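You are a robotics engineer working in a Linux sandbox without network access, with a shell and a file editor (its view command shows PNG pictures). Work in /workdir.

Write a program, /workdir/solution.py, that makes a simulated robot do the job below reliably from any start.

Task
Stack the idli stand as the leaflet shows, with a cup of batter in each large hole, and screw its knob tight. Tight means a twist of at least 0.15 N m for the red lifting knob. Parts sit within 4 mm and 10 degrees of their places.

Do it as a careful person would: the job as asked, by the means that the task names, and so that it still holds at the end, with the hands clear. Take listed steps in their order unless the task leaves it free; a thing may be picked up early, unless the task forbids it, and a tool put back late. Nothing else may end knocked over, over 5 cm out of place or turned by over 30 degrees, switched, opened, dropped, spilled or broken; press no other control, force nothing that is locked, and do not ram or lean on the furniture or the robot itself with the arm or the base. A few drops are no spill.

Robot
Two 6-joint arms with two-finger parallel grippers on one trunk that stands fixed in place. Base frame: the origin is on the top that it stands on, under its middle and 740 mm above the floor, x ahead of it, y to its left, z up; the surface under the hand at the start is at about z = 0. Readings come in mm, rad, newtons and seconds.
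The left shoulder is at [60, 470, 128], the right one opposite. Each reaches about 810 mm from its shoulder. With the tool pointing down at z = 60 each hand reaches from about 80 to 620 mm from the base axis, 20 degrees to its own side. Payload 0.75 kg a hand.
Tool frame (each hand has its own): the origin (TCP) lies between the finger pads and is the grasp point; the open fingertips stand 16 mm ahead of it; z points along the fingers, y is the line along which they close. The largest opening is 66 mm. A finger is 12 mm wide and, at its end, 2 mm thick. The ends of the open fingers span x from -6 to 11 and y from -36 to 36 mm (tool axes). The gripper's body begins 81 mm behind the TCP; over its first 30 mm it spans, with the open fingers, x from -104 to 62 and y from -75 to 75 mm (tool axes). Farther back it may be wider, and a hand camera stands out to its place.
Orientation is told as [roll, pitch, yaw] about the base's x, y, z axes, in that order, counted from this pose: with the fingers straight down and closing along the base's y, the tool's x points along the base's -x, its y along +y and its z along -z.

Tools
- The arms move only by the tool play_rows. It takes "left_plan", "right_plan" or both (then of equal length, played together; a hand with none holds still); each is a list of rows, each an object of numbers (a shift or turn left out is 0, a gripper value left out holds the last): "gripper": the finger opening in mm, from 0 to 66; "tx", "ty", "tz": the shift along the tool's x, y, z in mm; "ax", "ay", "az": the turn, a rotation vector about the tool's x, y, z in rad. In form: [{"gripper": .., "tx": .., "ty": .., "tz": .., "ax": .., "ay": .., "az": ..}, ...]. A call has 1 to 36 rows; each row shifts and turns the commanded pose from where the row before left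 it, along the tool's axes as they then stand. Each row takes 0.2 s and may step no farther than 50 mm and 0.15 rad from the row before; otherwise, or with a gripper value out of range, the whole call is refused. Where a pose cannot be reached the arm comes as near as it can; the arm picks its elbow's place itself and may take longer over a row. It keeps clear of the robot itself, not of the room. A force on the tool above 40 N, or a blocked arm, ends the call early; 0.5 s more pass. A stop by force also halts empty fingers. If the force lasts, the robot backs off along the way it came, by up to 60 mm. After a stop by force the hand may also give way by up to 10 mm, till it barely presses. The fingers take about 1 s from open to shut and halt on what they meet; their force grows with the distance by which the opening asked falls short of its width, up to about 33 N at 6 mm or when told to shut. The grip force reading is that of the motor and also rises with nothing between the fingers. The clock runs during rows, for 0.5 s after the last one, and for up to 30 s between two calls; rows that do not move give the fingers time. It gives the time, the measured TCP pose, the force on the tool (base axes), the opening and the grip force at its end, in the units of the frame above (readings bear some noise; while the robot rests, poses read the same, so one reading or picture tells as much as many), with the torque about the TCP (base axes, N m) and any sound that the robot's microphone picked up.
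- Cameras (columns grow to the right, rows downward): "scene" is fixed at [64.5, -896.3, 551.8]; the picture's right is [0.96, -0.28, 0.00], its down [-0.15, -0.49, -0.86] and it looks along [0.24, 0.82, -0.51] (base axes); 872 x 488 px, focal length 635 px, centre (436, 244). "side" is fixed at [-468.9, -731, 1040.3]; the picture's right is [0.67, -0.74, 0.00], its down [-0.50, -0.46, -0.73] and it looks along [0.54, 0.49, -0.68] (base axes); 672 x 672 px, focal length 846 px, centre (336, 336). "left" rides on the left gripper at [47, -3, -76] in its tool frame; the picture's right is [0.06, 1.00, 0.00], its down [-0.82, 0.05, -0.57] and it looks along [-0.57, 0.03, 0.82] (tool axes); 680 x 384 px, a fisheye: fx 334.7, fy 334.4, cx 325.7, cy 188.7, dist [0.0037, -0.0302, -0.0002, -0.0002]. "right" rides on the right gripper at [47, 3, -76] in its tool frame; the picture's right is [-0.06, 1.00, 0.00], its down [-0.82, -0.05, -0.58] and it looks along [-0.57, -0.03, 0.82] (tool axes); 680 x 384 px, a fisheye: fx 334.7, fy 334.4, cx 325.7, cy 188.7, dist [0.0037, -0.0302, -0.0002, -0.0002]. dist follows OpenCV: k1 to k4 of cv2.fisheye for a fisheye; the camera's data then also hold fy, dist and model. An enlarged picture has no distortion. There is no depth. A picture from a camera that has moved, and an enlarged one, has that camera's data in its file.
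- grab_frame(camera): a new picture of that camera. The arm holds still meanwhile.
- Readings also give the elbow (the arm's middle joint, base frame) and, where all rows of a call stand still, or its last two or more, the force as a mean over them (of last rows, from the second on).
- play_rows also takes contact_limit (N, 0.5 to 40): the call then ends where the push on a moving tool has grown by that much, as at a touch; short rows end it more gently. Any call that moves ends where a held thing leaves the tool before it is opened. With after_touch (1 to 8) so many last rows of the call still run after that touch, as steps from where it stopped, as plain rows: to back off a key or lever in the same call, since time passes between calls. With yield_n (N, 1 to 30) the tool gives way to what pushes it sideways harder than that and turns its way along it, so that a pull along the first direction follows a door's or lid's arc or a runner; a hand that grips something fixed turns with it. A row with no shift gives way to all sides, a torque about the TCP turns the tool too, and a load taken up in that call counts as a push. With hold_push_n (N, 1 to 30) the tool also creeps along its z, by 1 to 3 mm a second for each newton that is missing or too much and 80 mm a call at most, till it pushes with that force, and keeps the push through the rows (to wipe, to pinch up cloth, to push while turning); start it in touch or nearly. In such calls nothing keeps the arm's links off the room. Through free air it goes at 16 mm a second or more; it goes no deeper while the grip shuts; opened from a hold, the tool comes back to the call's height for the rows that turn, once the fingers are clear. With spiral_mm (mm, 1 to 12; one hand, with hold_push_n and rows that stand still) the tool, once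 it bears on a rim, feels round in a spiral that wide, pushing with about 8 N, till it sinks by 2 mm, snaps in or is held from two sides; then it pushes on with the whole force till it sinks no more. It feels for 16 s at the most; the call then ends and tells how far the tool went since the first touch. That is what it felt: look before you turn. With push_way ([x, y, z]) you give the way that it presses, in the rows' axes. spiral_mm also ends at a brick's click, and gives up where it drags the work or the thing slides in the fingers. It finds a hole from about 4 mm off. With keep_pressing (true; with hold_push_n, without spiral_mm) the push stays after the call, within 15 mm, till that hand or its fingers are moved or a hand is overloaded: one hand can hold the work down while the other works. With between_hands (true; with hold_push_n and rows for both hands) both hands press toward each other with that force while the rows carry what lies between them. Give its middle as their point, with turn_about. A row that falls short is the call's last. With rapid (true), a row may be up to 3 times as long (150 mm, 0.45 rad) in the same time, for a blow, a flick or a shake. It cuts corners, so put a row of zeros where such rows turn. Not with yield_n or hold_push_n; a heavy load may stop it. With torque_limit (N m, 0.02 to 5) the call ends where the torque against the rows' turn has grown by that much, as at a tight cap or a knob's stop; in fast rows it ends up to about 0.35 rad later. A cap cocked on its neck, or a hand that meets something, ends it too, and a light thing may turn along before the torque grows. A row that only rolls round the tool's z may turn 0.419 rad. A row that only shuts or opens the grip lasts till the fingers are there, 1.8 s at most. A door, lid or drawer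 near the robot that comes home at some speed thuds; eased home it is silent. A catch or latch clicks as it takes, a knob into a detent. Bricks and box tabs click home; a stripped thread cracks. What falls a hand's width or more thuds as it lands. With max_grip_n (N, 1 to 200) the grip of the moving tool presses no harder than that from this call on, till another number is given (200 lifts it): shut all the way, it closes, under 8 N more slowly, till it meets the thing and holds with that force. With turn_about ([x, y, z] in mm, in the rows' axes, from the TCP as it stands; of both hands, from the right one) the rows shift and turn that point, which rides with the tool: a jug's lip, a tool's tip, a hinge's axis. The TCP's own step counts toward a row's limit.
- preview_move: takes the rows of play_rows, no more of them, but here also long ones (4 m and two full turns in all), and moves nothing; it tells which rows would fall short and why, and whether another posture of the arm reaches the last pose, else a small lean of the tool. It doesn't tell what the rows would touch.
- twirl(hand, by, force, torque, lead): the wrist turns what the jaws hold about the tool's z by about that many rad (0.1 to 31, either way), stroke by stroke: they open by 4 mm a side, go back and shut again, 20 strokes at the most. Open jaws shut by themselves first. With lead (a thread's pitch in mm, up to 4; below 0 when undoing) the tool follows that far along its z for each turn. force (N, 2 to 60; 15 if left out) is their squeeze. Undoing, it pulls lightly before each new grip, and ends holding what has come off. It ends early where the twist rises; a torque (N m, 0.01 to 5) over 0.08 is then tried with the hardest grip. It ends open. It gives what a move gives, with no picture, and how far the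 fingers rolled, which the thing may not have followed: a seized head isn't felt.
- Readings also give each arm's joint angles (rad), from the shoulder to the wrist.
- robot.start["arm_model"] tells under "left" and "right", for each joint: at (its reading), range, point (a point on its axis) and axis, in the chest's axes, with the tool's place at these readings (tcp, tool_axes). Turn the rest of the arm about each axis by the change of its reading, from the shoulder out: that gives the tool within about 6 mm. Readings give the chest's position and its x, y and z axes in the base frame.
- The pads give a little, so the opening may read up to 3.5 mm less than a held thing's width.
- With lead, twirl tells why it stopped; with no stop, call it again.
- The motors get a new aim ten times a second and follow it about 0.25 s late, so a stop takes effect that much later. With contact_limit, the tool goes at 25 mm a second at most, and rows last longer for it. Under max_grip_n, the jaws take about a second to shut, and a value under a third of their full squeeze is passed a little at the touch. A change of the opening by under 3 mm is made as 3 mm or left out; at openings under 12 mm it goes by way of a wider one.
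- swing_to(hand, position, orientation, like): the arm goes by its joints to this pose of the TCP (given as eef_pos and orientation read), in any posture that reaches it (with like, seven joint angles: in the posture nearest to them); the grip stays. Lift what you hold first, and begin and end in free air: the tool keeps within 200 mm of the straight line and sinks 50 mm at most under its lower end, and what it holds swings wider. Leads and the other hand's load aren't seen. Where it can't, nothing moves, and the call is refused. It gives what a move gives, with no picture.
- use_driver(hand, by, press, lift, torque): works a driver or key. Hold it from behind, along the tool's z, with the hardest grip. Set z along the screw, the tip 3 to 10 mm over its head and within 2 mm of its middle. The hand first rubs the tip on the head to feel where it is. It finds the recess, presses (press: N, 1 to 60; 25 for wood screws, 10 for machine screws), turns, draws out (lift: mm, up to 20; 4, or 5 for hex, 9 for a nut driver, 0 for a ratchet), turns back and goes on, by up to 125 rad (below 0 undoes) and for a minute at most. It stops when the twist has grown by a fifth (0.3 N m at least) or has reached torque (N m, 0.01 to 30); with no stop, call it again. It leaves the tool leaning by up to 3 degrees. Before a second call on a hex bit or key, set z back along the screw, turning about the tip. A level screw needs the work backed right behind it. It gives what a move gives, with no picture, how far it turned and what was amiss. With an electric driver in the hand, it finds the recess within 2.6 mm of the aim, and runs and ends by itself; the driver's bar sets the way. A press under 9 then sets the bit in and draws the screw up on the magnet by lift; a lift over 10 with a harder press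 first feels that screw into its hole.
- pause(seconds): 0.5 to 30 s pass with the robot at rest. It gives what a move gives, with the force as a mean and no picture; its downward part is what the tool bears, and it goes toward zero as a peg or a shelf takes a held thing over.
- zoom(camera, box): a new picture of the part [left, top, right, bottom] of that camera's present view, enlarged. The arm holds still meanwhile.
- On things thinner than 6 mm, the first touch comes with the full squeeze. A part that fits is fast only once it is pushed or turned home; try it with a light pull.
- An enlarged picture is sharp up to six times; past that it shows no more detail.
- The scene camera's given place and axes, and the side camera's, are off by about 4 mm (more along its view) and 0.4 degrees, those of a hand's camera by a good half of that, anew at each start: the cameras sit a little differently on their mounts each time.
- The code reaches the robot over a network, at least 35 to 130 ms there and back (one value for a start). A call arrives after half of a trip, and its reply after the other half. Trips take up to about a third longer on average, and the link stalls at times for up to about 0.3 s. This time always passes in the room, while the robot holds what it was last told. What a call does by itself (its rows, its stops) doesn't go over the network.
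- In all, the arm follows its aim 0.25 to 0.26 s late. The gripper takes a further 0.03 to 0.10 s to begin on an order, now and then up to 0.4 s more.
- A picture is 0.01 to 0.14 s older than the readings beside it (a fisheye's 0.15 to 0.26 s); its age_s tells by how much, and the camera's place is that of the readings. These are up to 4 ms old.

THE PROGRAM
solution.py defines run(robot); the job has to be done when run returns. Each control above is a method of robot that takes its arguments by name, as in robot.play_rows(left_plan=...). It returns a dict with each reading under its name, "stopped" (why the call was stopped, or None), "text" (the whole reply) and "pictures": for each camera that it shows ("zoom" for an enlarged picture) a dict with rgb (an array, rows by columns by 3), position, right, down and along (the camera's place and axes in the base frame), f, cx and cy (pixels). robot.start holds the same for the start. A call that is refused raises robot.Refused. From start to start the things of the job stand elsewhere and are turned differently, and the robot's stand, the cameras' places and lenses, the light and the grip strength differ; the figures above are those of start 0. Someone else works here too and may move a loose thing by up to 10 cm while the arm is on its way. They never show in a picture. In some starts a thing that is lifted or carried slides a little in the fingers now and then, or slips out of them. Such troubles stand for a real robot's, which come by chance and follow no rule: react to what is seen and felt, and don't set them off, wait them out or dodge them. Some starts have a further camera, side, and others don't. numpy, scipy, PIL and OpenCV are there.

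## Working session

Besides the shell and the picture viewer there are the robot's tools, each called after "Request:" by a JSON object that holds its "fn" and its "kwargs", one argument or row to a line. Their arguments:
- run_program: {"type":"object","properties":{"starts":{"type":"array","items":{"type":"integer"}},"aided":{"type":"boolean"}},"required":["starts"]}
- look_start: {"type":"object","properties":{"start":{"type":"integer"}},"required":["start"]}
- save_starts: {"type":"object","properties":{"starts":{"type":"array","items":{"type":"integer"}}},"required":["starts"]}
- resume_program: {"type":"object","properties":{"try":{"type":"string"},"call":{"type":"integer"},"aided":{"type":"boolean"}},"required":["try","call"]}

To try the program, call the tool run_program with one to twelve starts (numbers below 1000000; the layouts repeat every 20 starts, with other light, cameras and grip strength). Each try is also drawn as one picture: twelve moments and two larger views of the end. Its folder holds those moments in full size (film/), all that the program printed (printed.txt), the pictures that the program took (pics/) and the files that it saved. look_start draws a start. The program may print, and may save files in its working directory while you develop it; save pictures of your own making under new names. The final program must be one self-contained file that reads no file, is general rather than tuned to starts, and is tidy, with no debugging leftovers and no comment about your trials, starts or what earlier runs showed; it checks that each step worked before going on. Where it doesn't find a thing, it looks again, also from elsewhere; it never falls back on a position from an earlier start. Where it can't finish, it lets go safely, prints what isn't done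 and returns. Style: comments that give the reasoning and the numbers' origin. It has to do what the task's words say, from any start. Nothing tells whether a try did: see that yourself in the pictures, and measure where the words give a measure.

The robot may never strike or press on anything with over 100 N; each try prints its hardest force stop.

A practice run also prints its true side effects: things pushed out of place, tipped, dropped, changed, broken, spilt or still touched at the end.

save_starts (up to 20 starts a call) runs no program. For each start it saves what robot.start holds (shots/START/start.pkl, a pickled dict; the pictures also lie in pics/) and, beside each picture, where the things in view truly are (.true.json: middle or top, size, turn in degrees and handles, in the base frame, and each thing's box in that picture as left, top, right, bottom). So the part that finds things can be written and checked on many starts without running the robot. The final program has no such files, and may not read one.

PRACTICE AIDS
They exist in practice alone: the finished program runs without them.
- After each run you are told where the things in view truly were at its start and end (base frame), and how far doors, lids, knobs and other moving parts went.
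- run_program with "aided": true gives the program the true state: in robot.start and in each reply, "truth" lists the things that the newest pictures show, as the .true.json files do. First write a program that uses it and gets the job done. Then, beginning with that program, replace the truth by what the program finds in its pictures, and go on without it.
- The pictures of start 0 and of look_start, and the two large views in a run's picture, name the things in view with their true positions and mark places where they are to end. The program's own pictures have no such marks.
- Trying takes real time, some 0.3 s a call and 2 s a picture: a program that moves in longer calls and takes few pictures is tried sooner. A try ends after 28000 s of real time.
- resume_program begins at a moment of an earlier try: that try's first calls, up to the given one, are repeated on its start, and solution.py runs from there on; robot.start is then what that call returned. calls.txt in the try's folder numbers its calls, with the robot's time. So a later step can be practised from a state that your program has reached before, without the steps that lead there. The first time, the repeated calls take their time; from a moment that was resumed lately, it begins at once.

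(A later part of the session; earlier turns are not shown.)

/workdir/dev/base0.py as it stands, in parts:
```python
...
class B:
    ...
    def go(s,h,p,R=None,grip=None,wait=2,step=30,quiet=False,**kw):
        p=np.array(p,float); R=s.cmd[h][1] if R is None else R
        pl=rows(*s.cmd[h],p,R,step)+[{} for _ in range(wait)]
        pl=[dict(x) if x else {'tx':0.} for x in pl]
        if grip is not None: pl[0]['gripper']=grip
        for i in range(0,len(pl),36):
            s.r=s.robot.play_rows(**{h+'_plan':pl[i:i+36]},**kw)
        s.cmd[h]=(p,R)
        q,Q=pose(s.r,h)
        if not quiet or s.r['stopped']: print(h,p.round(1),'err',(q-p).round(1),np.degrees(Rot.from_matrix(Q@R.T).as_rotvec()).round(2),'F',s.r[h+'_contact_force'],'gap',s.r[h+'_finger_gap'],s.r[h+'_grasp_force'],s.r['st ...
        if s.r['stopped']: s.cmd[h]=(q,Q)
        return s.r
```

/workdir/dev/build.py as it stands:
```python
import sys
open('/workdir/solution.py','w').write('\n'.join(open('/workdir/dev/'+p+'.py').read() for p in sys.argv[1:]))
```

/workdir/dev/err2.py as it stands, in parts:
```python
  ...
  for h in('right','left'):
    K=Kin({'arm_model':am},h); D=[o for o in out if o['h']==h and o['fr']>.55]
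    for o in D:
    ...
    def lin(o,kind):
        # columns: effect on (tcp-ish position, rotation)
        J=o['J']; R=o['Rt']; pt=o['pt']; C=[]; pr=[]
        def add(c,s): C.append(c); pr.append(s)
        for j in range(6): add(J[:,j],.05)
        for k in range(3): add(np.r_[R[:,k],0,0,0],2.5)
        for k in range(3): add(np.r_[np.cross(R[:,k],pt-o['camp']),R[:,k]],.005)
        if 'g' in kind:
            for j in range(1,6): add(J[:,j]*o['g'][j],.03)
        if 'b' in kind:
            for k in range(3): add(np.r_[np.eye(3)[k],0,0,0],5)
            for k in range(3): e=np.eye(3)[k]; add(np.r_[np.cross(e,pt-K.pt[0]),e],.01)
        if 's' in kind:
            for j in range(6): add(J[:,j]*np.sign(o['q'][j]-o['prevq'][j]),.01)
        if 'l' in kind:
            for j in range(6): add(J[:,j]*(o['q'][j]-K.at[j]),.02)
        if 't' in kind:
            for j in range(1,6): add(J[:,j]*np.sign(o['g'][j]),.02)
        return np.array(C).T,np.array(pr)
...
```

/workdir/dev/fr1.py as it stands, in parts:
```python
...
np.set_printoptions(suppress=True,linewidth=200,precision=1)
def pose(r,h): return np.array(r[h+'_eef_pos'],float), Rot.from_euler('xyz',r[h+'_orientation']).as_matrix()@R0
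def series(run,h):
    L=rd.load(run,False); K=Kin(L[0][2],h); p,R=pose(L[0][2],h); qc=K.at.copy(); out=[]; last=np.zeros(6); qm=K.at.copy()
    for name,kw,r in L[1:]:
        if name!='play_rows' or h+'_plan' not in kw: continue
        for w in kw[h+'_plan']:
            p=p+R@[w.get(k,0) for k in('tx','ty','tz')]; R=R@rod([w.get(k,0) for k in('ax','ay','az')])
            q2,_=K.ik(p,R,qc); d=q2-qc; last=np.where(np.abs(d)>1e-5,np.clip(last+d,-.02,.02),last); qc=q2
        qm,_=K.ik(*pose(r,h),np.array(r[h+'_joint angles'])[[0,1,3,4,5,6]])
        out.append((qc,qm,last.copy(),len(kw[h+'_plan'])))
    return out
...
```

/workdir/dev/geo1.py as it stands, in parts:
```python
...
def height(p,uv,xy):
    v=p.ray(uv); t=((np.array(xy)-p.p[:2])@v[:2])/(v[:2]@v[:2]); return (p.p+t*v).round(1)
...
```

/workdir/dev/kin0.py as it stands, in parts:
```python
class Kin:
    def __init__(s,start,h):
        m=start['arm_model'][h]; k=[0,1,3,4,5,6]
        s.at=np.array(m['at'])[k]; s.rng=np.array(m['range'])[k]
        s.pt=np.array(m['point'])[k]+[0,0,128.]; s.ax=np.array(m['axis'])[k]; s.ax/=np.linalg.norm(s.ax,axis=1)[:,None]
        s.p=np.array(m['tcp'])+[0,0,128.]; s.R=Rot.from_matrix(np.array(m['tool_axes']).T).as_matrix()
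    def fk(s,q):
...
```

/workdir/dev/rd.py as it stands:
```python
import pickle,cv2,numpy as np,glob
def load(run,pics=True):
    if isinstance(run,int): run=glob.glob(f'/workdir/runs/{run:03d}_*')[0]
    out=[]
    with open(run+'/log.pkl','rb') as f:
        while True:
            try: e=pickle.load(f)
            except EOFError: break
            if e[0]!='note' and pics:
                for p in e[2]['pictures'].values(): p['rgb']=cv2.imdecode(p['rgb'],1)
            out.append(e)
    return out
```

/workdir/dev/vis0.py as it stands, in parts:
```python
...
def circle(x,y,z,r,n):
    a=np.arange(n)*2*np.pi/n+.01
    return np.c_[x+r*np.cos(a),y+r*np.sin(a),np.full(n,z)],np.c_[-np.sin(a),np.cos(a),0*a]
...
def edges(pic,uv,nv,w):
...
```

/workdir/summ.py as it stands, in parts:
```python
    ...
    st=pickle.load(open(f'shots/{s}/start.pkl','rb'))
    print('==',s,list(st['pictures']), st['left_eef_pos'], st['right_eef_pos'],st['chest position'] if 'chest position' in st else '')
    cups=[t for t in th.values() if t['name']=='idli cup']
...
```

View /workdir/pics/m.png

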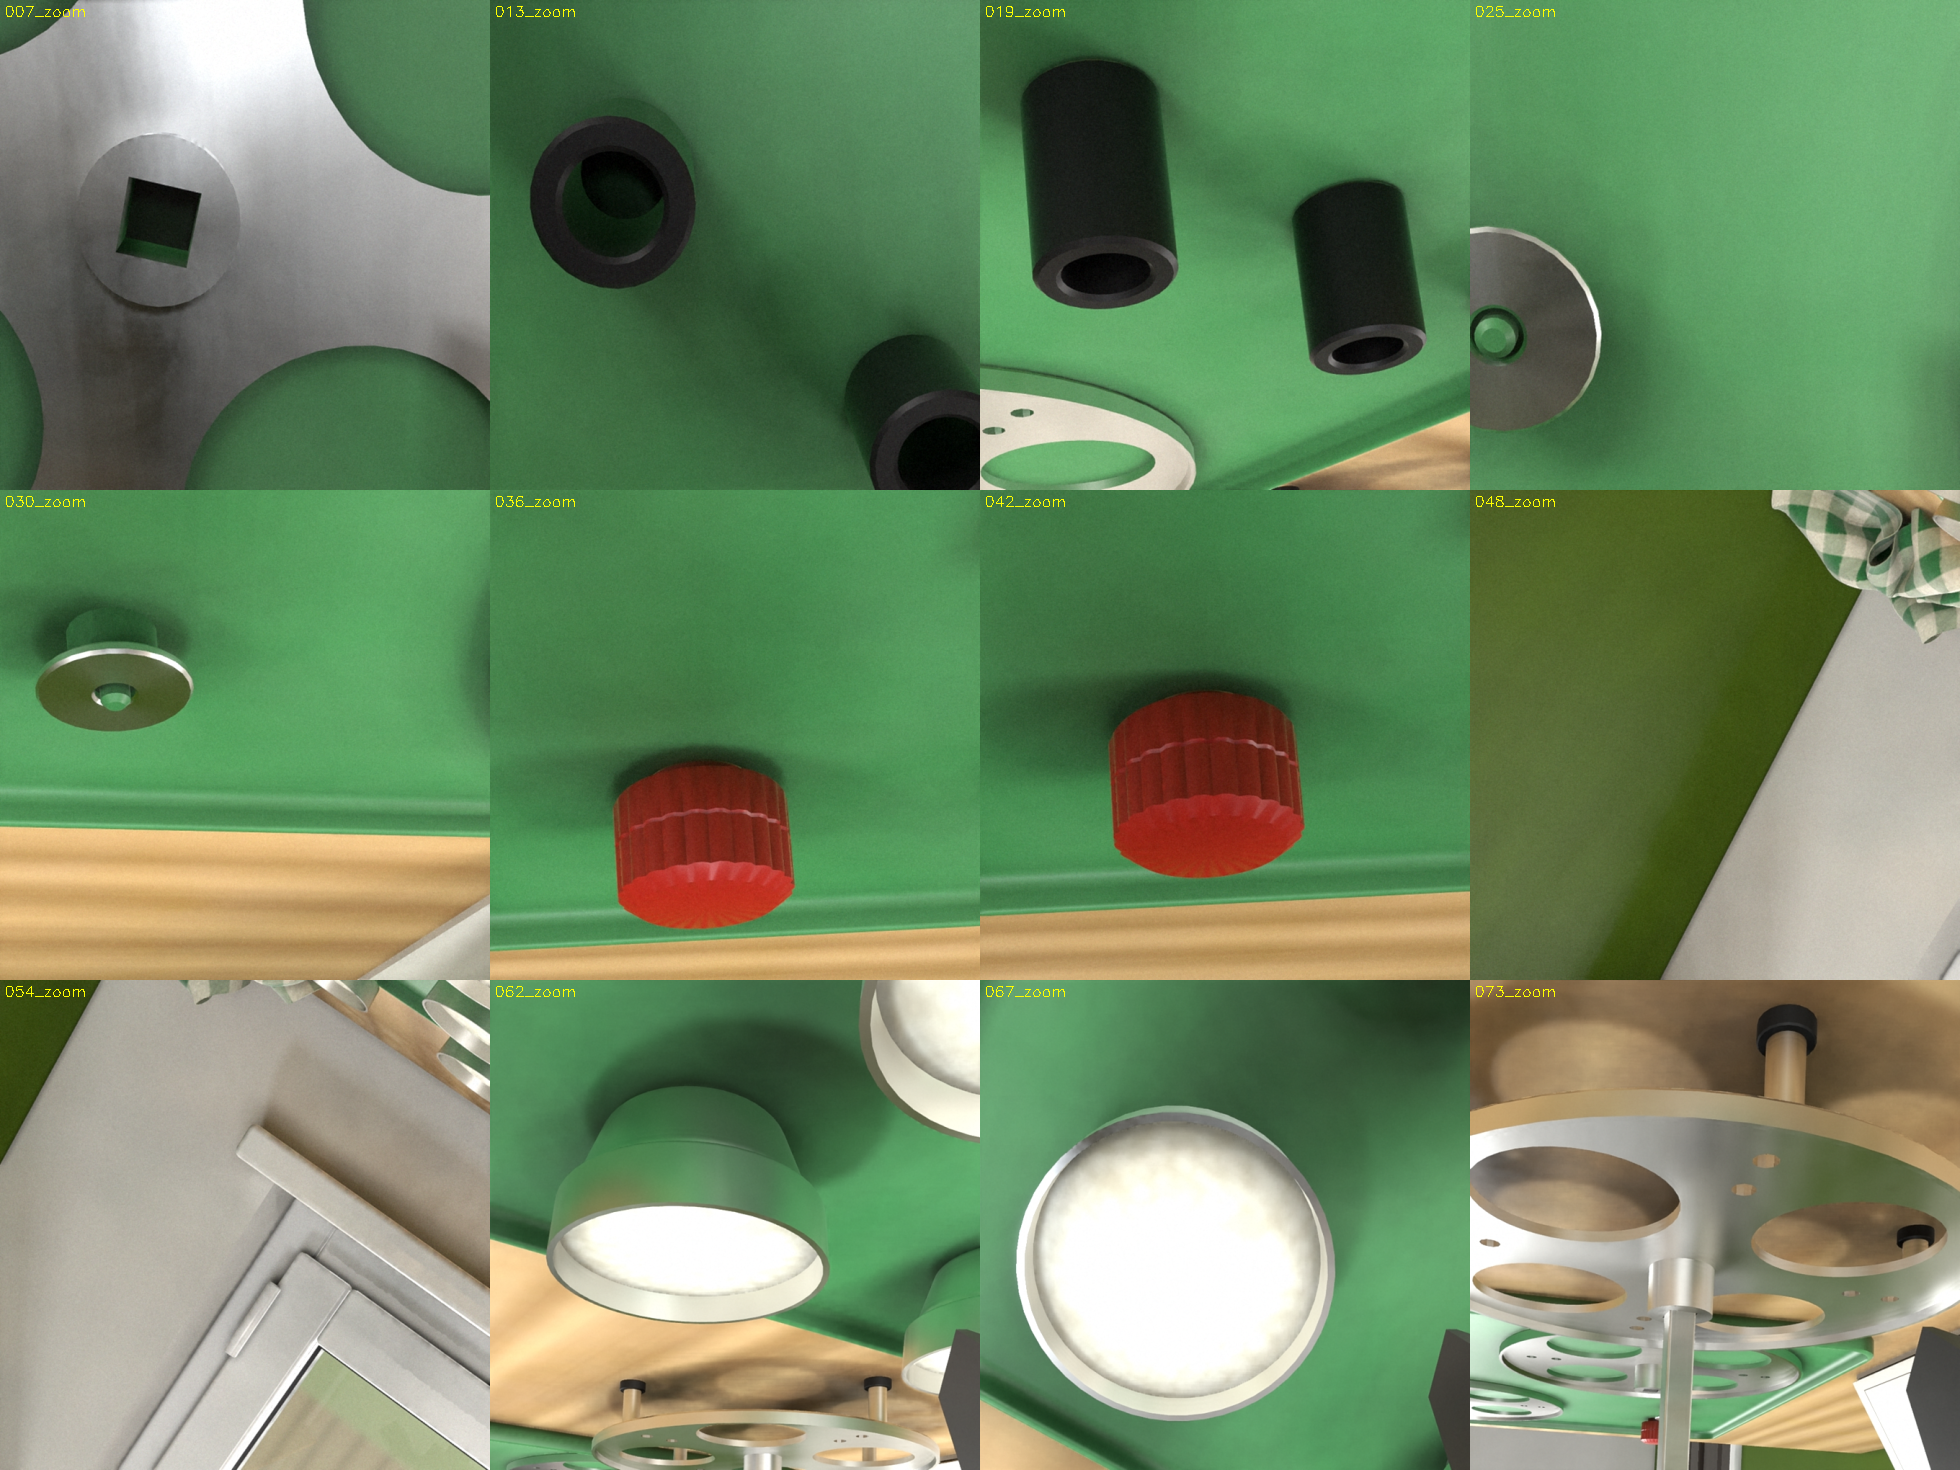

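```bash
cd /workdir
cat > dev/core.py <<'E'
"""Stack the idli stand: cups, spacers and plates in the leaflet's order, then washer and knob.

The arms' readings are off by degrees while the post leaves half a millimetre of play, so the
program first calibrates both arms from hand-camera pictures of the parts, and then looks again
from close by before every grip and every fit. Lengths are in mm, angles in rad.
"""
import cv2
import numpy as np
from scipy.spatial import ConvexHull
from scipy.spatial.transform import Rotation

UP = np.array([0.0, 0.0, 1.0])
DEG = np.pi / 180


class Stuck(Exception):
    """A step cannot be finished; the message says why."""


class Halted(Exception):
    """The robot ended a move early."""


# ---------------------------------------------------------------- geometry

def rotation(vector):
    return cv2.Rodrigues(np.asarray(vector, float))[0]


def rotation_vector(matrix):
    return Rotation.from_matrix(matrix).as_rotvec()


def pose(point=(0, 0, 0), axes=np.eye(3)):
    result = np.eye(4)
    result[:3, :3], result[:3, 3] = axes, point
    return result


def level_pose(point, yaw=0.0):
    return pose(point, rotation(UP * yaw))


def inverse(frame):
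    return pose(-frame[:3, 3] @ frame[:3, :3], frame[:3, :3].T)


def carry(frame, points):
    """Points given in a frame, expressed in that frame's parent."""
    return np.asarray(points, float) @ frame[:3, :3].T + frame[:3, 3]


def shifted(frame, shift):
    return pose(frame[:3, 3] + shift, frame[:3, :3])


def difference(goal, frame):
    """The shift and the rotation vector (parent's axes) that lead from frame to goal."""
    return np.r_[goal[:3, 3] - frame[:3, 3], rotation_vector(goal[:3, :3] @ frame[:3, :3].T)]


def nudged(frame, step):
    return pose(frame[:3, 3] + step[:3], rotation(step[3:]) @ frame[:3, :3])


def yaw_of(frame):
    return np.arctan2(frame[1, 0], frame[0, 0])


def tilt_of(frame):
    return np.arccos(np.clip(frame[2, 2], -1, 1))


def wrap(angle, period=2 * np.pi):
    return (angle + period / 2) % period - period / 2


def unit(vectors):
    return vectors / (np.linalg.norm(vectors, axis=-1, keepdims=True) + 1e-12)


FINGERS_DOWN = np.diag([-1.0, 1.0, -1.0])


def tool_axes(yaw, lean):
    """Fingers down with a level closing line. A negative lean brings the camera over the tips."""
    return rotation(UP * yaw) @ rotation([0, -lean, 0]) @ FINGERS_DOWN


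def ring(radius, z, count, centre=(0, 0)):
    """Points on a level circle, each with its direction along the circle (six columns)."""
    angle = (np.arange(count) + 0.3) * 2 * np.pi / count
    cos, sin = np.cos(angle), np.sin(angle)
    return np.c_[centre[0] + radius * cos, centre[1] + radius * sin, z + 0 * cos, -sin, cos, 0 * cos]


def line(start, end, count):
    start, end = np.asarray(start, float), np.asarray(end, float)
    along = (np.arange(count)[:, None] + 0.5) / count
    return np.c_[start + along * (end - start), np.tile(unit(end - start), (count, 1))]


class Solid:
    """A convex body, to tell what it hides from a camera and how near it comes to things."""

    def __init__(self, corners, planes=None):
        self.corners = np.asarray(corners, float)
        self.planes = planes
        if planes is None:
            self.planes = np.unique(ConvexHull(self.corners).equations.round(5), axis=0)

    @staticmethod
    def box(xs, ys, zs):
        return Solid([(x, y, z) for x in xs for y in ys for z in zs])

    @staticmethod
    def drum(radius, bottom, top):
        return Solid(np.vstack([ring(radius * 1.02, z, 16)[:, :3] for z in (bottom, top)]))

    def at(self, frame):
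        normals = self.planes[:, :3] @ frame[:3, :3].T
        return Solid(carry(frame, self.corners), np.c_[normals, self.planes[:, 3] - normals @ frame[:3, 3]])

    def distance(self, points):
        """A lower bound of each point's distance; negative inside."""
        return (points @ self.planes[:, :3].T + self.planes[:, 3]).max(1)

    def hides(self, eye, points, margin):
        outside = self.planes[:, :3] @ eye + self.planes[:, 3] - margin
        rate = (points - eye) @ self.planes[:, :3].T
        meet = -outside / np.where(np.abs(rate) < 1e-9, 1e-9, rate)
        enter = np.where(rate < 0, meet, 0).max(1)
        leave = np.where(rate >= 0, meet, 1).min(1)
        return np.maximum(enter, 0) < np.minimum(leave, 1)


# The hand in its tool frame: the robot's data sheet, and pictures of it for the tapers.
FINGER = np.array([(x, y, 16) for x in (-4, 9) for y in (0, 2)]
                  + [(x, y, -32) for x in (-25, 27) for y in (0, 18)]
                  + [(x, y, -81) for x in (-25, 27) for y in (0, 20)], float)
HAND_BODY = [Solid.box((-32, 32), (-76, 76), (-120, -81)),     # rail
             Solid.box((30, 62), (-14, 14), (-92, -68)),       # camera
             Solid.box((-104, -30), (-23, 23), (-135, -92)),   # bracket
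             Solid.box((-35, 35), (-35, 35), (-230, -120))]    # wrist
FINGER_SOLIDS = [Solid(FINGER), Solid(FINGER * [1, -1, 1])]
WIDE_OPEN = 66.0


def fingers(gap):
    return [solid.at(pose([0, side * gap / 2, 0])) for solid, side in zip(FINGER_SOLIDS, (1, -1))]


# ---------------------------------------------------------------- pictures

class Picture:
    """A hand camera's picture, with the joint angles at which it was taken."""

    def __init__(self, data, arm):
        self.arm, self.gap = arm, arm.gap
        self.angles = arm.angles_for(camera_pose(data) @ inverse(arm.mount), arm.angles)
        self.focal = np.array([data['f'], data.get('fy', data['f'])])
        self.centre = np.array([data['cx'], data['cy']], float)
        self.fisheye = data['dist'] if data.get('model') == 'fisheye' else None
        self.rgb = data['rgb']
        self.size = np.array(self.rgb.shape[1::-1])
        # The square root evens out the contrast of edges in dark and in bright parts.
        self.image = cv2.GaussianBlur(np.sqrt(self.rgb.astype(np.float32) * 255), (0, 0), 0.9)

    @property
    def tool(self):
        return self.arm.true_tool(self.angles)

    @property
    def camera(self):
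        return self.tool @ self.arm.true_mount()

    def project(self, points):
        """Pixels of points that are given in the camera's frame."""
        if self.fisheye is None:
            return points[..., :2] / np.maximum(points[..., 2:], 1e-3) * self.focal + self.centre
        off_axis = np.hypot(points[..., 0], points[..., 1]) + 1e-9
        angle = np.arctan2(off_axis, points[..., 2])
        bent = angle * np.polyval([*self.fisheye[::-1], 1], np.minimum(angle, 1.3) ** 2)
        return points[..., :2] * (bent / off_axis)[..., None] * self.focal + self.centre

    def shows(self, points, solids=(), margin=2.0):
        """Which points (camera frame) are in the picture, and behind neither a finger nor a solid."""
        pixels = self.project(points)
        seen = (points[:, 2] > 0.5 * np.linalg.norm(points, axis=1))  # the fisheye is black past 60 degrees
        seen &= ((pixels > 3) & (pixels < self.size - 4)).all(1)
        to_camera = inverse(self.arm.true_mount())
        for finger in fingers(self.gap):
            seen[seen] = ~finger.at(to_camera).hides(np.zeros(3), points[seen], margin)
        if solids:
            to_camera = inverse(self.camera)
            for solid in solids:
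                seen[seen] = ~solid.at(to_camera).hides(np.zeros(3), points[seen], 0.0)
        return seen

    def sample(self, pixels, image=None):
        pixels = pixels.astype(np.float32)
        return cv2.remap(self.image if image is None else image, pixels[..., 0], pixels[..., 1],
                         cv2.INTER_LINEAR, borderMode=cv2.BORDER_REPLICATE)

    def colours(self, points, solids=()):
        """The colours at those of the points (base frame) that the picture shows."""
        points = carry(inverse(self.camera), points)
        points = points[self.shows(points, solids)]
        if not len(points):
            return np.zeros((0, 3))
        return self.sample(self.project(points)[None], self.rgb)[0].astype(float)

    def edge_offsets(self, pixels, normals, reach):
        """How far along each normal the likeliest edge lies, and its contrast."""
        step = max(0.5, reach / 16)
        offsets = np.arange(-reach - 2 * step, reach + 2.01 * step, step)
        profile = self.sample(pixels[:, None] + offsets[None, :, None] * normals[:, None])
        slope = np.linalg.norm(profile[:, 2:] - profile[:, :-2], axis=-1) / np.sqrt(2 * step)
        offsets, inner = offsets[1:-1], slope[:, 1:-1]
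        peaks = (inner >= slope[:, :-2]) & (inner > slope[:, 2:])
        merit = peaks * np.minimum(inner, 25) * np.exp(-(offsets[1:-1] / reach) ** 2)
        row, best = np.arange(len(pixels)), merit.argmax(1) + 1
        before, peak, after = (slope[row, best + k] for k in (-1, 0, 1))
        fraction = np.clip(0.5 * (before - after) / np.minimum(before - 2 * peak + after, -1e-6), -1, 1)
        return offsets[best] + fraction * step, peak * (merit.max(1) > 0)

    def fit(self, outline, guess, spread, reach, solids=()):
        """Move an outline from its guessed pose (base frame) onto the picture's edges.

        outline(eye) gives points and directions in the thing's frame; spread is how far the guess
        may be off (shift and turn, base axes); reach is how far edges are sought at first, in mm.
        """
        camera = self.camera
        start = frame = inverse(camera) @ guess
        to_camera = np.kron(np.eye(2), camera[:3, :3].T)
        prior = to_camera @ np.diag(1 / np.square(spread, dtype=float)) @ to_camera.T
        widest = max(3.0, reach * self.focal[0] / np.linalg.norm(frame[:3, 3]))
        for width in [*np.geomspace(widest, 2.5, 6), 2.0]:
            model = outline(inverse(frame)[:3, 3])
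            total = len(model)
            model = model[self.shows(carry(frame, model[:, :3]), solids)]
            if len(model) < 12:
                return None
            points = carry(frame, model[:, :3])
            pixels = self.project(points)
            along = unit(self.project(points + 0.05 * model[:, 3:] @ frame[:3, :3].T) - pixels)
            normals = np.c_[-along[:, 1], along[:, 0]]
            offsets, contrast = self.edge_offsets(pixels, normals, width)
            targets = pixels + offsets[:, None] * normals
            slopes = np.stack([((self.project(points + 0.01 * axis) - pixels) * normals).sum(1) / 0.01
                               for axis in np.eye(3)], 1)
            jacobian = np.c_[slopes, np.cross(points - frame[:3, 3], slopes)]
            for _ in range(4):
                miss = ((targets - self.project(carry(frame, model[:, :3]))) * normals).sum(1)
                # Grain gives slopes of up to about 3; wrong edges are damped by their distance.
                weight = np.clip((contrast - 2) / 8, 0, 1) / (1 + (miss / (0.35 * width)) ** 2) ** 2
                information = jacobian.T @ (jacobian * weight[:, None])
                pull = jacobian.T @ (miss * weight) + prior @ difference(start, frame)
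                frame = nudged(frame, np.linalg.solve(information + prior, pull))
        hits = np.count_nonzero((np.abs(miss) < 1.2) & (contrast > 3))
        return Sighting(self, frame, information, hits / len(model), hits / total)

    def from_above(self, z, centre, half, grain):
        """The plane at height z as seen from straight above: colours, what is valid, and places."""
        steps = np.arange(-half, half + grain, grain)
        places = np.stack([*np.meshgrid(centre[0] + steps, centre[1] + steps), np.full((len(steps),) * 2, z)], -1)
        points = carry(inverse(self.camera), places)
        valid = self.shows(points.reshape(-1, 3)).reshape(points.shape[:2])
        return self.sample(self.project(points)), valid, places

    def matches(self, outline, z, centre, half, grain, yaws=(0.0,), least=0.25):
        """Level poses at which edges run as the outline's do, the best first."""
        size = np.abs(outline[:, :2]).max() + 2 * grain
        image, valid, places = self.from_above(z, centre, half + size, grain)
        dx, dy = (cv2.Sobel(image, cv2.CV_32F, *order) / 8 for order in ((1, 0), (0, 1)))
        xx, yy, xy = (dx * dx).sum(2), (dy * dy).sum(2), (dx * dy).sum(2)
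        # Doubled edge angles: it does not matter which side of an edge is the brighter one.
        field = np.dstack([xx - yy, 2 * xy]) * (valid / (xx + yy + 30))[..., None]
        field = cv2.GaussianBlur(field.astype(np.float32), (0, 0), 1.0)
        middle = int(size / grain)
        scores = []
        for yaw in yaws:
            turn = rotation(UP * yaw)
            cells = np.round(outline[:, :3] @ turn.T / grain).astype(int) + middle
            along = outline[:, 3:] @ turn.T
            doubled = 2 * np.arctan2(along[:, 0], -along[:, 1])
            template = np.zeros((2 * middle + 1, 2 * middle + 1, 2), np.float32)
            np.add.at(template, (cells[:, 1], cells[:, 0]), np.c_[np.cos(doubled), np.sin(doubled)])
            scores.append(cv2.matchTemplate(field, template, cv2.TM_CCORR) / len(outline))
        best, which = np.max(scores, 0), np.argmax(scores, 0)
        peaks = (best >= cv2.dilate(best, np.ones((middle | 1,) * 2, np.uint8))) & (best > least)
        cells = sorted(zip(*np.nonzero(peaks)), key=lambda cell: -best[cell])
        return [level_pose(places[row + middle, column + middle], yaws[which[row, column]])
                for row, column in cells]


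def camera_pose(data):
    axes = Rotation.from_matrix(np.array([data['right'], data['down'], data['along']]).T).as_matrix()
    return pose(data['position'], axes)


class Sighting:
    """A thing's pose in a camera's frame. match is the share of the outline in view that lay on
    edges, cover the share of the whole outline."""

    def __init__(self, picture, frame, information, match, cover):
        self.arm, self.angles = picture.arm, picture.angles
        self.frame, self.information, self.match, self.cover = frame, information, match, cover

    @property
    def in_tool(self):
        return self.arm.true_mount() @ self.frame

    @property
    def in_base(self):
        return self.arm.true_tool(self.angles) @ self.in_tool

    def at_height(self, z):
        """Where the line of sight to the thing's origin meets the given height."""
        eye = (self.arm.true_tool(self.angles) @ self.arm.true_mount())[:3, 3]
        sight = self.in_base[:3, 3] - eye
        return eye + sight * (z - eye[2]) / sight[2]


# ---------------------------------------------------------------- arms

class Arm:
    """One arm: its true geometry (as far as calibrated) and its moves."""

    # Sizes to expect of the errors: six joint zeros, the mount's shift and tilt, the camera's shift
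    # and tilt, four joints' give under gravity (rad per N m) and three link lengths.
    ERROR_SIZES = np.r_[0.02, 0.02, 0.02, 0.06, 0.06, 0.06, [6.0] * 3, [0.01] * 3, [2.0] * 3, [0.004] * 3,
                        0.002, 0.003, 0.015, 0.015, [0.7] * 3]
    # Friction keeps each joint this far behind its command (measured in small steps to and fro).
    PLAY = np.array([0.0035, 0.005, 0.0065, 0.003, 0.0028, 0.004])

    def __init__(self, robot, name):
        self.robot, self.name = robot, name
        model, joints = robot.start['arm_model'][name], [0, 1, 3, 4, 5, 6]  # the third joint is a dummy
        chest = np.array(robot.start['chest position'])
        self.zero = np.array(model['at'])[joints]
        self.limits = np.array(model['range'])[joints]
        self.pivots = np.array(model['point'])[joints] + chest
        self.axes = unit(np.array(model['axis'])[joints])
        self.home = pose(model['tcp'] + chest, Rotation.from_matrix(np.array(model['tool_axes']).T).as_matrix())
        self.shoulder = self.pivots[1]
        self.errors = np.zeros(len(self.ERROR_SIZES))
        self.lead = np.zeros(6)  # how far each joint's command is ahead of the joint
        self.read(robot.start)
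        self.mount = inverse(self.read_pose) @ camera_pose(robot.start['pictures'][name])

    def read(self, reply):
        name = self.name
        self.reply = reply
        axes = Rotation.from_euler('xyz', reply[name + '_orientation']).as_matrix() @ FINGERS_DOWN
        self.read_pose = pose(reply[name + '_eef_pos'], axes)
        # The pose is read ten times finer than the joint angles, so these are worked out from it.
        self.angles = self.angles_for(self.read_pose, np.array(reply[name + '_joint angles'])[[0, 1, 3, 4, 5, 6]])
        self.gap = reply[name + '_finger_gap']

    def chain(self, angles, frame=np.eye(4), stretch=(0, 0, 0)):
        """The tool's pose, the joints' axes and points on them, and the three long links' directions."""
        axes, pivots, links = [], [], []
        for joint in range(6):
            axis, pivot = self.axes[joint], self.pivots[joint]
            axes.append(frame[:3, :3] @ axis)
            pivots.append(carry(frame, pivot))
            turn = rotation(axis * (angles[joint] - self.zero[joint]))
            frame = frame @ pose(pivot - turn @ pivot, turn)
            if joint in (1, 2, 4):
                links.append(frame[:3, :3] @ unit(self.pivots[joint + 1] - pivot))
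                frame = shifted(frame, links[-1] * stretch[len(links) - 1])
        return frame @ self.home, np.array(axes), np.array(pivots), np.array(links)

    def gravity_torques(self, angles):
        """Rough torques (N m) on the four joints that carry weight: masses at elbow, wrist and hand."""
        tool, axes, pivots, _ = self.chain(angles)
        masses = ((2, pivots[2], 0.6), (3, pivots[4], 0.5), (6, carry(tool, [-10, 0, -110]), 0.6))
        return np.array([sum(-0.00981 * mass * np.cross(point - pivots[joint], UP) @ axes[joint]
                             for beyond, point, mass in masses if beyond > joint) for joint in range(1, 5)])

    def true_chain(self, angles, torques=None):
        errors = self.errors
        torques = self.gravity_torques(angles) if torques is None else torques
        turn = rotation(errors[9:12])
        base = pose(errors[6:9] + self.shoulder - turn @ self.shoulder, turn)
        return self.chain(angles + errors[:6] + np.r_[0, errors[18:22] * torques, 0], base, errors[22:])

    def true_tool(self, angles):
        return self.true_chain(angles)[0]

    def true_mount(self):
        return self.mount @ pose(self.errors[12:15], rotation(self.errors[15:18]))

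    @property
    def tool(self):
        return self.true_tool(self.angles)

    def sensitivity(self, angles, torques, seen):
        """The base-frame pose of something seen by the camera, and how each error moves it."""
        tool, axes, pivots, links = self.true_chain(angles, torques)
        camera = tool @ self.true_mount()
        frame = camera @ seen

        def turns(about, through):
            return np.c_[np.cross(about, frame[:3, 3] - through), about]

        def shifts(along):
            return np.c_[along, np.zeros((3, 3))]

        joints, camera_axes = turns(axes, pivots), camera[:3, :3].T
        return frame, camera, np.vstack([joints, shifts(np.eye(3)), turns(np.eye(3), self.shoulder),
                                         shifts(camera_axes), turns(camera_axes, camera[:3, 3]),
                                         joints[1:5] * torques[:, None], shifts(links)]).T

    def angles_for(self, goal, angles, chain=None):
        """Newton's method from the given angles; by the readings' geometry unless a chain is given."""
        scale = np.r_[1, 1, 1, 200, 200, 200]
        for _ in range(25):
            tool, axes, pivots, _ = (chain or self.chain)(angles)
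            miss = difference(goal, tool) * scale
            if np.abs(miss).max() < 0.01:
                break
            jacobian = np.c_[np.cross(axes, tool[:3, 3] - pivots), axes].T * scale[:, None]
            step = np.linalg.solve(jacobian.T @ jacobian + 4 * np.eye(6), jacobian.T @ miss)
            angles = angles + step / max(1, np.abs(step).max() / 0.5)
            angles[2] = max(angles[2], self.limits[2, 0])
        return angles

    def reach(self, goal, angles=None):
        """The angles that put the true tool at goal, or None if a joint would come near its end."""
        wrist = carry(goal, [0, 0, -200]) - self.shoulder
        if np.linalg.norm(wrist) > 598:  # upper arm and forearm make 606 together
            return None
        if angles is None:
            side = self.axes[0, 2]
            angles = np.array([side * np.arctan2(wrist[1], wrist[0]), 0, 1.5, 0, 1.4, 0])
            angles[5] = wrap(angles[0] - side * yaw_of(goal @ pose(axes=FINGERS_DOWN)))
            angles = self.angles_for(goal, angles)
            angles[5] = wrap(angles[5])
        torques = self.gravity_torques(angles)
        angles = self.angles_for(goal, angles, lambda trial: self.true_chain(trial, torques))
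        inside = (angles > self.limits[:, 0] + 0.06).all() and (angles < self.limits[:, 1] - 0.06).all()
        there = np.abs(difference(goal, self.true_chain(angles, torques)[0])).max() < 0.05
        return angles if inside and there else None

    def follow(self, path, gripper=None, rest=2, **options):
        """Play a list of joint angles, each joint's command leading by its play."""
        command = self.chain(self.angles + self.lead)[0]
        before, lead, rows = self.angles, self.lead, []
        for angles in path:
            lead = self.led(lead, angles - before)
            goal, before = self.chain(angles + lead)[0], angles
            step = difference(inverse(command) @ goal, np.eye(4))
            rows.append(dict(zip(('tx', 'ty', 'tz', 'ax', 'ay', 'az'), map(float, step))))
            command = goal
        rows += [{'tx': 0.0} for _ in range(rest)]
        if gripper is not None:
            rows[0]['gripper'] = float(gripper)
        started = self.angles
        reply = self.robot.play_rows(**{self.name + '_plan': rows}, **options)
        self.read(reply)
        if reply['stopped']:
            self.lead = np.zeros(6)
            raise Halted(reply['stopped'])
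        # A joint that has just slid is one play behind its command; one that stuck keeps the balance.
        slid = np.abs(self.angles - started) > 0.0015
        balance = before + lead - self.angles
        self.lead = np.where(slid, np.clip(balance, -self.PLAY, self.PLAY), np.clip(balance, -0.03, 0.03))

    def led(self, lead, step):
        moved = np.clip(lead + 8 * step, -self.PLAY, self.PLAY)
        return np.where(step > 0, np.maximum(lead, moved), np.minimum(lead, moved))

    def line_to(self, goal, pace=30.0, **options):
        """Move the true tool along a straight line, at most pace mm a row, easing in and out."""
        start, end = self.tool, self.reach(goal)
        if end is None:
            raise Stuck(f'the {self.name} hand cannot reach {goal[:3, 3].round()}')
        # The turn about the vertical goes the way that the wrist's range allows. Kept apart from
        # the change of lean, it leaves a held thing level.
        side = self.axes[0, 2]
        expected = side * ((end[0] - end[5]) - (self.angles[0] - self.angles[5]))
        sweep = np.arctan2(goal[0, 1], -goal[1, 1]) - np.arctan2(start[0, 1], -start[1, 1])
        sweep = expected + wrap(sweep - expected)
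        rest = rotation_vector(start[:3, :3].T @ rotation(-UP * sweep) @ goal[:3, :3])
        shift = goal[:3, 3] - start[:3, 3]
        work = max(np.linalg.norm(shift) / pace, (abs(sweep) + np.linalg.norm(rest)) / 0.11)
        parts = int(work // 26) + 1
        for part in range(parts):
            count = int(np.ceil(work / parts))
            ramp = min(count, 3)
            speeds = np.convolve(np.ones(max(count, 1)), np.ones(ramp + 1))
            angles, path = self.angles, []
            for share in (part + np.cumsum(speeds) / speeds.sum()) / parts:
                axes = rotation(UP * sweep * share) @ start[:3, :3] @ rotation(rest * share)
                angles = self.angles_for(pose(start[:3, 3] + shift * share, axes), angles, self.true_chain)
                path.append(angles)
            self.follow(path, **options)

    def settle(self, goal, point=(0, 0, 0), within=0.3, height_within=0.8):
        """Work off what friction left, till a point of the tool frame is where goal would put it.

        The big joints stick and jump by a millimetre; the wrist moves the tips three times as
        finely, so the last of the level error is left to it.
        """
        target = carry(goal, point)
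        for _ in range(9):
            tool, axes, pivots, _ = self.true_chain(self.angles)
            here = carry(tool, point)
            miss = target - here
            if np.hypot(*miss[:2]) < within and abs(miss[2]) < height_within:
                return True
            step = np.zeros(6)
            step[3:5] = np.linalg.solve(np.cross(axes[3:5], here - pivots[3:5])[:, :2].T, miss[:2])
            turned = self.true_tool(self.angles + step)
            if (np.linalg.norm(difference(goal, turned)[3:]) > 0.8 * DEG
                    or abs(target[2] - carry(turned, point)[2]) > height_within):
                step = self.angles_for(goal, self.angles, self.true_chain) - self.angles
            step[np.abs(step) < 0.0004] = 0
            self.follow([self.angles + step], rest=1)
        return False

    def grip(self, gap, force=None):
        options = {} if force is None else {'max_grip_n': force}
        self.follow([], gripper=gap, rest=2, **options)
        self.follow([], rest=2)

    def look(self):
        return Picture(self.robot.grab_frame(camera=self.name)['pictures'][self.name], self)


# ---------------------------------------------------------------- calibration

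class Mark:
    """A level thing that stands still, as a landmark: x, y, z and yaw of its frame."""

    def __init__(self, point, yaw=0.0, height_spread=0.2):
        self.state = np.r_[point, yaw].astype(float)
        self.height, self.height_spread = point[2], height_spread

    @property
    def point(self):
        return self.state[:3].copy()

    @property
    def frame(self):
        return level_pose(self.state[:3], self.state[3])


class Calibration:
    """Finds the arms' errors and the landmarks' places that best explain all sightings."""

    def __init__(self, arms):
        self.arms, self.records = arms, []

    def add(self, sighting, mark, whole=True):
        """Record a plate's whole pose, or only the line of sight to a small round thing."""
        frame = sighting.frame
        if whole:
            quarters = round((mark.state[3] - yaw_of(sighting.in_base)) / (np.pi / 2))
            frame = frame @ level_pose((0, 0, 0), quarters * np.pi / 2)
            # Neighbouring edge points err alike, hence the factor; the floor is what the arm model misses.
            spread = 6 * np.linalg.inv(sighting.information) + np.diag([0.25 ** 2] * 3 + [0.0015 ** 2] * 3)
            weights = np.linalg.inv(np.linalg.cholesky(spread))
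        else:
            across = np.linalg.svd(frame[None, :3, 3])[2][1:]
            weights = np.c_[across, np.zeros((2, 3))] / (0.3 + 0.002 * np.linalg.norm(frame[:3, 3]))
        torques = sighting.arm.gravity_torques(sighting.angles)
        self.records.append((sighting.arm, sighting.angles, torques, frame, weights, mark))

    def solve(self, rounds=2):
        marks = list(dict.fromkeys(record[-1] for record in self.records))
        size = len(Arm.ERROR_SIZES)
        slots = {arm: np.arange(size) + size * index for index, arm in enumerate(self.arms)}
        slots.update({mark: np.arange(4) + size * len(self.arms) + 4 * index for index, mark in enumerate(marks)})
        stiffness = 1 / np.concatenate([Arm.ERROR_SIZES] * len(self.arms)
                                       + [[300, 300, mark.height_spread, 3] for mark in marks]) ** 2
        for turn in range(rounds):
            normal = np.diag(stiffness)
            pull = stiffness * np.concatenate([-arm.errors for arm in self.arms]
                                              + [[0, 0, mark.height - mark.state[2], 0] for mark in marks])
            self.misses = []
            for arm, angles, torques, seen, weights, mark in self.records:
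                frame, camera, effects = arm.sensitivity(angles, torques, seen)
                weights = weights @ np.kron(np.eye(2), camera[:3, :3].T)
                miss = weights @ difference(mark.frame, frame)
                jacobian = weights @ np.c_[effects, -np.eye(6)[:, [0, 1, 2, 5]]]
                # Only the last two rounds discount outliers: before them everything may be far off.
                trust = 1 / (1 + (miss @ miss) / (6 * len(miss))) if turn >= rounds - 2 else 1
                where = np.r_[slots[arm], slots[mark]]
                normal[np.ix_(where, where)] += trust * jacobian.T @ jacobian
                pull[where] += trust * jacobian.T @ miss
                self.misses.append(np.sqrt(np.mean(miss ** 2)))
            step = np.linalg.solve(normal, pull)
            for arm in self.arms:
                arm.errors = arm.errors + step[slots[arm]]
            for mark in marks:
                mark.state = mark.state + step[slots[mark]]
E
cat > dev/t1.py <<'E'
import sys,time; sys.path.insert(0,'/workdir/dev')
from core import *
import rd
np.set_printoptions(suppress=True,linewidth=200,precision=2)
class Fake:
    def __init__(s,start): s.start=start
HOLES=[np.array([x,y])*36.06 for x,y in((1,1),(-1,1),(-1,-1),(1,-1))]
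PL=np.vstack([ring(25.4,0,48,c) for c in HOLES]+[ring(2.8,0,10,np.array(d)*r) for d in((1,0),(0,1),(-1,0),(0,-1)) for r in(56,70)]+[ring(88,2,96)])
def overlay(pic,items,sc=1):
    im=cv2.resize(pic.rgb[:,:,::-1],None,fx=sc,fy=sc,interpolation=cv2.INTER_CUBIC)
    for X,col in items:
        for u in pic.project(X[X[:,2]>1]):
            if np.abs(u).max()<3000: cv2.circle(im,tuple(np.round(((u+.5)*sc-.5)*8).astype(int)),6,col,-1,cv2.LINE_AA,3)
    return im
def pics(run):
    L=rd.load(run); rb=Fake(L[0][2]); arms={h:Arm(rb,h) for h in('left','right')}; P=[]
    for n,kw,r in L:
        if n=='note': continue
        if 'left_eef_pos' in r:
            for a in arms.values(): a.read(r)
        for c,d in r['pictures'].items():
            h=kw.get('camera',c)
            if h in arms: P.append(Picture(d,arms[h]))
    return arms,P
if __name__=='__main__':
    arms,P=pics(4); ims=[]
    for p in P[-6::2]+P[:1]:
        g=np.stack(np.meshgrid(np.linspace(-1.8,1.8,120),np.linspace(-.9,.9,70),[1]),-1).reshape(-1,3)*200
        ims.append(overlay(p,[(g[~p.shows(g,margin=0)],(0,255,255))]))
    cv2.imwrite('../pics/m.png',np.vstack([np.hstack(ims[:2]),np.hstack(ims[2:])]))
    for st in range(3):
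        arms,P=pics(f'/workdir/runs/005_start{st}'); cal=Calibration(list(arms.values())); marks=[]; t=time.time()
        for p in P:
            c=p.camera; ctr=c[:3,3]+c[:3,2]*250; out=[]
            for g in p.matches(PL,14,ctr,300,2.0,np.arange(0,90,6)*DEG,0.12)[:4]:
                s=p.fit(lambda e:PL,g,[20,20,15,.08,.08,.1],7)
                if s is None: continue
                out.append((round(s.match,2),round(s.cover,2)))
                if s.match>.6 and s.cover>.4:
                    w=s.in_base; m=[m for m in marks if np.hypot(*(m.point-w[:3,3])[:2])<80]
                    if not m: m=[Mark([*w[:2,3],14],yaw_of(w),10)]; marks+=m
                    cal.add(s,m[0]); cal.solve(3)
            if st==0: print(out,end=' ')
        print('\n',time.time()-t,[m.state for m in marks]); cal.solve(4)
        for a in arms.values(): print(a.name,np.degrees(a.errors[:6]),a.errors[6:9],np.degrees(a.errors[9:12]),a.errors[12:15],np.degrees(a.errors[15:22]),a.errors[22:])
        print(np.array(cal.misses))
E
cd dev; python3 t1.py
```

```text
[(np.float64(0.93), np.float64(0.78)), (np.float64(0.32), np.float64(0.3)), (np.float64(0.35), np.float64(0.28)), (np.float64(0.18), np.float64(0.04))] [(np.float64(0.37), np.float64(0.36)), (np.float64(0.27), np.float64(0.24)), (np.float64(0.29), np.float64(0.29)), (np.float64(0.42), np.float64(0.26))] [(np.float64(0.95), np.float64(0.88)), (np.float64(0.94), np.float64(0.51)), (np.float64(0.41), np.float64(0.39)), (np.float64(0.4), np.float64(0.4))] [(np.float64(0.95), np.float64(0.85)), (np.float64(0.97), np.float64(0.69)), (np.float64(0.31), np.float64(0.31)), (np.float64(0.5), np.float64(0.5))] [(np.float64(0.96), np.float64(0.81)), (np.float64(0.38), np.float64(0.36)), (np.float64(0.38), np.float64(0.28)), (np.float64(0.51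), np.float64(0.37))] [(np.float64(0.95), np.float64(0.95)), (np.float64(0.94), np.float64(0.77)), (np.float64(0.56), np.float64(0.37)), (np.float64(0.46), np.float64(0.46))] [(np.float64(0.97), np.float64(0.83)), (np.float64(0.91), np.float64(0.48)), (np.float64(0.5), np.float64(0.49)), (np.float64(0.49), np.float64(0.41))] [(np.float64(0.97), np.float64(0.8)), (np.float64(0.38), np.float64(0.38)), (np.float64(0.39), np.float64(0.28)), (np.float64(0.26), np.float64(0.26))] [(np.float64(0.98), np.float64(0.7)), (np.float64(0.38), np.float64(0.29)), (np.float64(0.46), np.float64(0.4)), (np.float64(0.98), np.float64(0.25))] [(np.float64(0.98), np.float64(0.68)), (np.float64(0.4), np.float64(0.29)), (np.float64(0.49), np.float64(0.42)), (np.float64(0.28), np.float64(0.2))] [(np.float64(0.89), np.float64(0.79)), (np.float64(0.68), np.float64(0.68)), (np.float64(0.46), np.float64(0.45)), (np.float64(0.4), np.float64(0.32))] [(np.float64(0.99), np.float64(0.9)), (np.float64(1.0), np.float64(0.67)), (np.float64(0.41), np.float64(0.36)), (np.float64(0.54), np.float64(0.34))] [(np.float64(0.9), np.float64(0.7)), (np.float64(0.79), np.float64(0.79)), (np.float64(0.49), np.float64(0.46)), (np.float64(0.51), np.float64(0.48))] [(np.float64(0.96), np.float64(0.84)), (np.float64(0.91), np.float64(0.62)), (np.float64(0.5), np.float64(0.46)), (np.float64(0.49), np.float64(0.41))] [(np.float64(0.97), np.float64(0.84)), (np.float64(0.59), np.float64(0.29)), (np.float64(0.47), np.float64(0.43)), (np.float64(0.5), np.float64(0.45))] [(np.float64(0.88), np.float64(0.71)), (np.float64(0.94), np.float64(0.52)), (np.float64(0.38), np.float64(0.38)), (np.float64(0.4), np.float64(0.36))] [(np.float64(0.93), np.float64(0.83)), (np.float64(0.46), np.float64(0.34)), (np.float64(0.97), np.float64(0.31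)), (np.float64(0.49), np.float64(0.49))] [(np.float64(0.96), np.float64(0.75)), (np.float64(0.85), np.float64(0.85)), (np.float64(0.47), np.float64(0.45)), (np.float64(0.54), np.float64(0.51))] [(np.float64(0.95), np.float64(0.77)), (np.float64(0.47), np.float64(0.38)), (np.float64(0.48), np.float64(0.39)), (np.float64(0.55), np.float64(0.27))] [(np.float64(0.89), np.float64(0.84)), (np.float64(0.94), np.float64(0.71)), (np.float64(0.47), np.float64(0.45)), (np.float64(0.49), np.float64(0.49))] [(np.float64(0.95), np.float64(0.74)), (np.float64(0.99), np.float64(0.39)), (np.float64(1.0), np.float64(0.42)), (np.float64(0.47), np.float64(0.34))] [(np.float64(0.93), np.float64(0.82)), (np.float64(0.98), np.float64(0.61)), (np.float64(0.45), np.float64(0.33)), (np.float64(0.43), np.float64(0.31))] [(np.float64(0.94), np.float64(0.91)), (np.float64(0.97), np.float64(0.75)), (np.float64(0.41), np.float64(0.41)), (np.float64(0.61), np.float64(0.36))] [(np.float64(0.91), np.float64(0.84)), (np.float64(0.43), np.float64(0.36)), (np.float64(0.4), np.float64(0.39)), (np.float64(0.54), np.float64(0.27))] [(np.float64(0.39), np.float64(0.38)), (np.float64(0.44), np.float64(0.4)), (np.float64(0.49), np.float64(0.39)), (np.float64(0.3), np.float64(0.28))] [(np.float64(0.36), np.float64(0.36)), (np.float64(0.23), np.float64(0.21)), (np.float64(0.73), np.float64(0.73)), (np.float64(0.28), np.float64(0.23))] [(np.float64(0.28), np.float64(0.26)), (np.float64(0.33), np.float64(0.33)), (np.float64(0.35), np.float64(0.34)), (np.float64(0.36), np.float64(0.32))] [(np.float64(0.24), np.float64(0.19)), (np.float64(0.36), np.float64(0.36)), (np.float64(0.25), np.float64(0.22)), (np.float64(0.21), np.float64(0.13))] [(np.float64(0.25), np.float64(0.24)), (np.float64(0.34), np.float64(0.33)), (np.float64(0.19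), np.float64(0.18)), (np.float64(0.27), np.float64(0.19))] [(np.float64(0.25), np.float64(0.21)), (np.float64(0.34), np.float64(0.17)), (np.float64(0.28), np.float64(0.21)), (np.float64(0.4), np.float64(0.36))] [(np.float64(0.27), np.float64(0.23)), (np.float64(0.25), np.float64(0.18)), (np.float64(0.34), np.float64(0.16)), (np.float64(0.19), np.float64(0.13))] [(np.float64(0.33), np.float64(0.32)), (np.float64(0.34), np.float64(0.24)), (np.float64(0.31), np.float64(0.2)), (np.float64(0.23), np.float64(0.14))] [(np.float64(0.26), np.float64(0.26)), (np.float64(0.45), np.float64(0.42)), (np.float64(0.33), np.float64(0.26)), (np.float64(0.27), np.float64(0.18))] [(np.float64(0.4), np.float64(0.4)), (np.float64(0.33), np.float64(0.29)), (np.float64(0.27), np.float64(0.24)), (np.float64(0.34), np.float64(0.25))] [(np.float64(0.25), np.float64(0.24)), (np.float64(0.4), np.float64(0.35)), (np.float64(0.33), np.float64(0.27)), (np.float64(0.28), np.float64(0.26))] [(np.float64(0.26), np.float64(0.26)), (np.float64(0.33), np.float64(0.31)), (np.float64(0.28), np.float64(0.26)), (np.float64(0.32), np.float64(0.29))] [(np.float64(0.96), np.float64(0.96)), (np.float64(0.85), np.float64(0.82)), (np.float64(0.22), np.float64(0.17)), (np.float64(0.35), np.float64(0.2))] [(np.float64(0.24), np.float64(0.23)), (np.float64(0.26), np.float64(0.23)), (np.float64(0.41), np.float64(0.41)), (np.float64(0.27), np.float64(0.26))] 
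 9.41200304031372 [array([399.56,   4.42,  23.31,  -0.04]), array([ 295.7 , -401.46,    6.67,    0.03]), array([ 426.03, -210.3 ,    6.98,    0.03])]
left [-0.42  0.66 -0.03  0.23  0.08 -0.15] [1.05 2.21 1.45] [-0.29 -0.24  0.11] [-0.64  0.28 -0.91] [ 0.04  0.04  0.04 -0.02 -0.02 -0.08  0.11] [ 0.08  0.26 -0.11]
right [ 0.26 -0.19  0.16  0.52 -2.35  2.23] [-1.05 -2.21  0.36] [0.14 0.11 0.06] [ 0.18 -1.67 -1.05] [-0.37  0.27  0.2   0.   -0.04  0.17  0.13] [ 0.21 -0.31  0.01]
[0.58 0.45 0.32 0.4  0.38 0.6  0.29 0.41 0.57 0.65 0.32 0.97 0.83 0.83 0.71 0.44 0.38 0.83 0.47 0.47 0.43 0.3  0.55 0.29 0.33 0.64 0.37 0.76 0.28 0.45 0.49 0.43 0.66 0.55 0.17 0.2  0.49 1.76 0.34
 0.4 ]

 9.425564050674438 [array([ 410.58, -207.41,    7.47,    1.58]), array([380.21,   9.4 ,  24.02,  -0.04]), array([ 276.44, -395.76,    6.99,    1.58])]
left [ 0.36 -0.13  0.14 -1.74 -0.34 -1.15] [-1.5  -1.37  1.66] [ 0.08 -0.06 -0.09] [0.84 0.06 0.15] [ 0.02  0.07  0.04  0.02  0.01 -0.12 -0.11] [0.15 0.01 0.01]
right [-0.61 -0.2   0.34  1.43  1.71 -4.25] [ 1.5   1.37 -0.4 ] [ 0.04 -0.07 -0.15] [-1.2   0.17  0.22] [-0.05 -0.11 -0.08  0.01  0.    0.   -0.59] [-0.12  0.27  0.01]
[0.35 0.56 0.4  0.3  0.6  0.63 0.88 0.29 0.47 0.6  0.8  0.18 0.37 0.47 0.25 0.31 0.16 0.85 0.37 0.49 0.26 0.35 0.98 0.62 0.24 0.57 0.21 0.3  0.71 0.88 0.64 0.37 0.36 0.64 0.74 0.29 0.23 0.31 0.34
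 0.4  0.35]

 8.372036695480347 [array([411.41,   5.22,  21.41,   1.47]), array([ 289.4 , -413.16,    3.89,    0.04]), array([ 418.51, -221.16,    4.07,    0.04])]
left [-0.89  0.7  -0.55  2.45  0.41  0.17] [ 3.12 -3.16  7.17] [0.08 0.25 0.22] [ 0.24  1.08 -0.5 ] [-0.01 -0.03 -0.02 -0.01 -0.04 -0.06 -0.02] [-0.11  0.04 -0.13]
right [ 0.9  -0.24  0.41 -3.75 -2.92 -0.23] [-3.12  3.16 -2.62] [-0.18 -0.16  0.23] [-0.9   0.4   0.29] [-0.24  0.07  0.06  0.05 -0.06  0.13 -0.45] [ 0.03  0.68 -0.  ]
[0.64 0.64 0.67 0.47 0.46 0.29 0.28 1.27 0.33 0.59 0.23 0.54 0.66 0.21 0.43 0.33 0.68 0.3  0.67 0.42 0.37 0.52 0.66 4.67 2.92 0.41 0.39 0.63 0.23 0.49 0.43 0.75 0.63 0.64 0.22 0.96 1.16 0.67]
```

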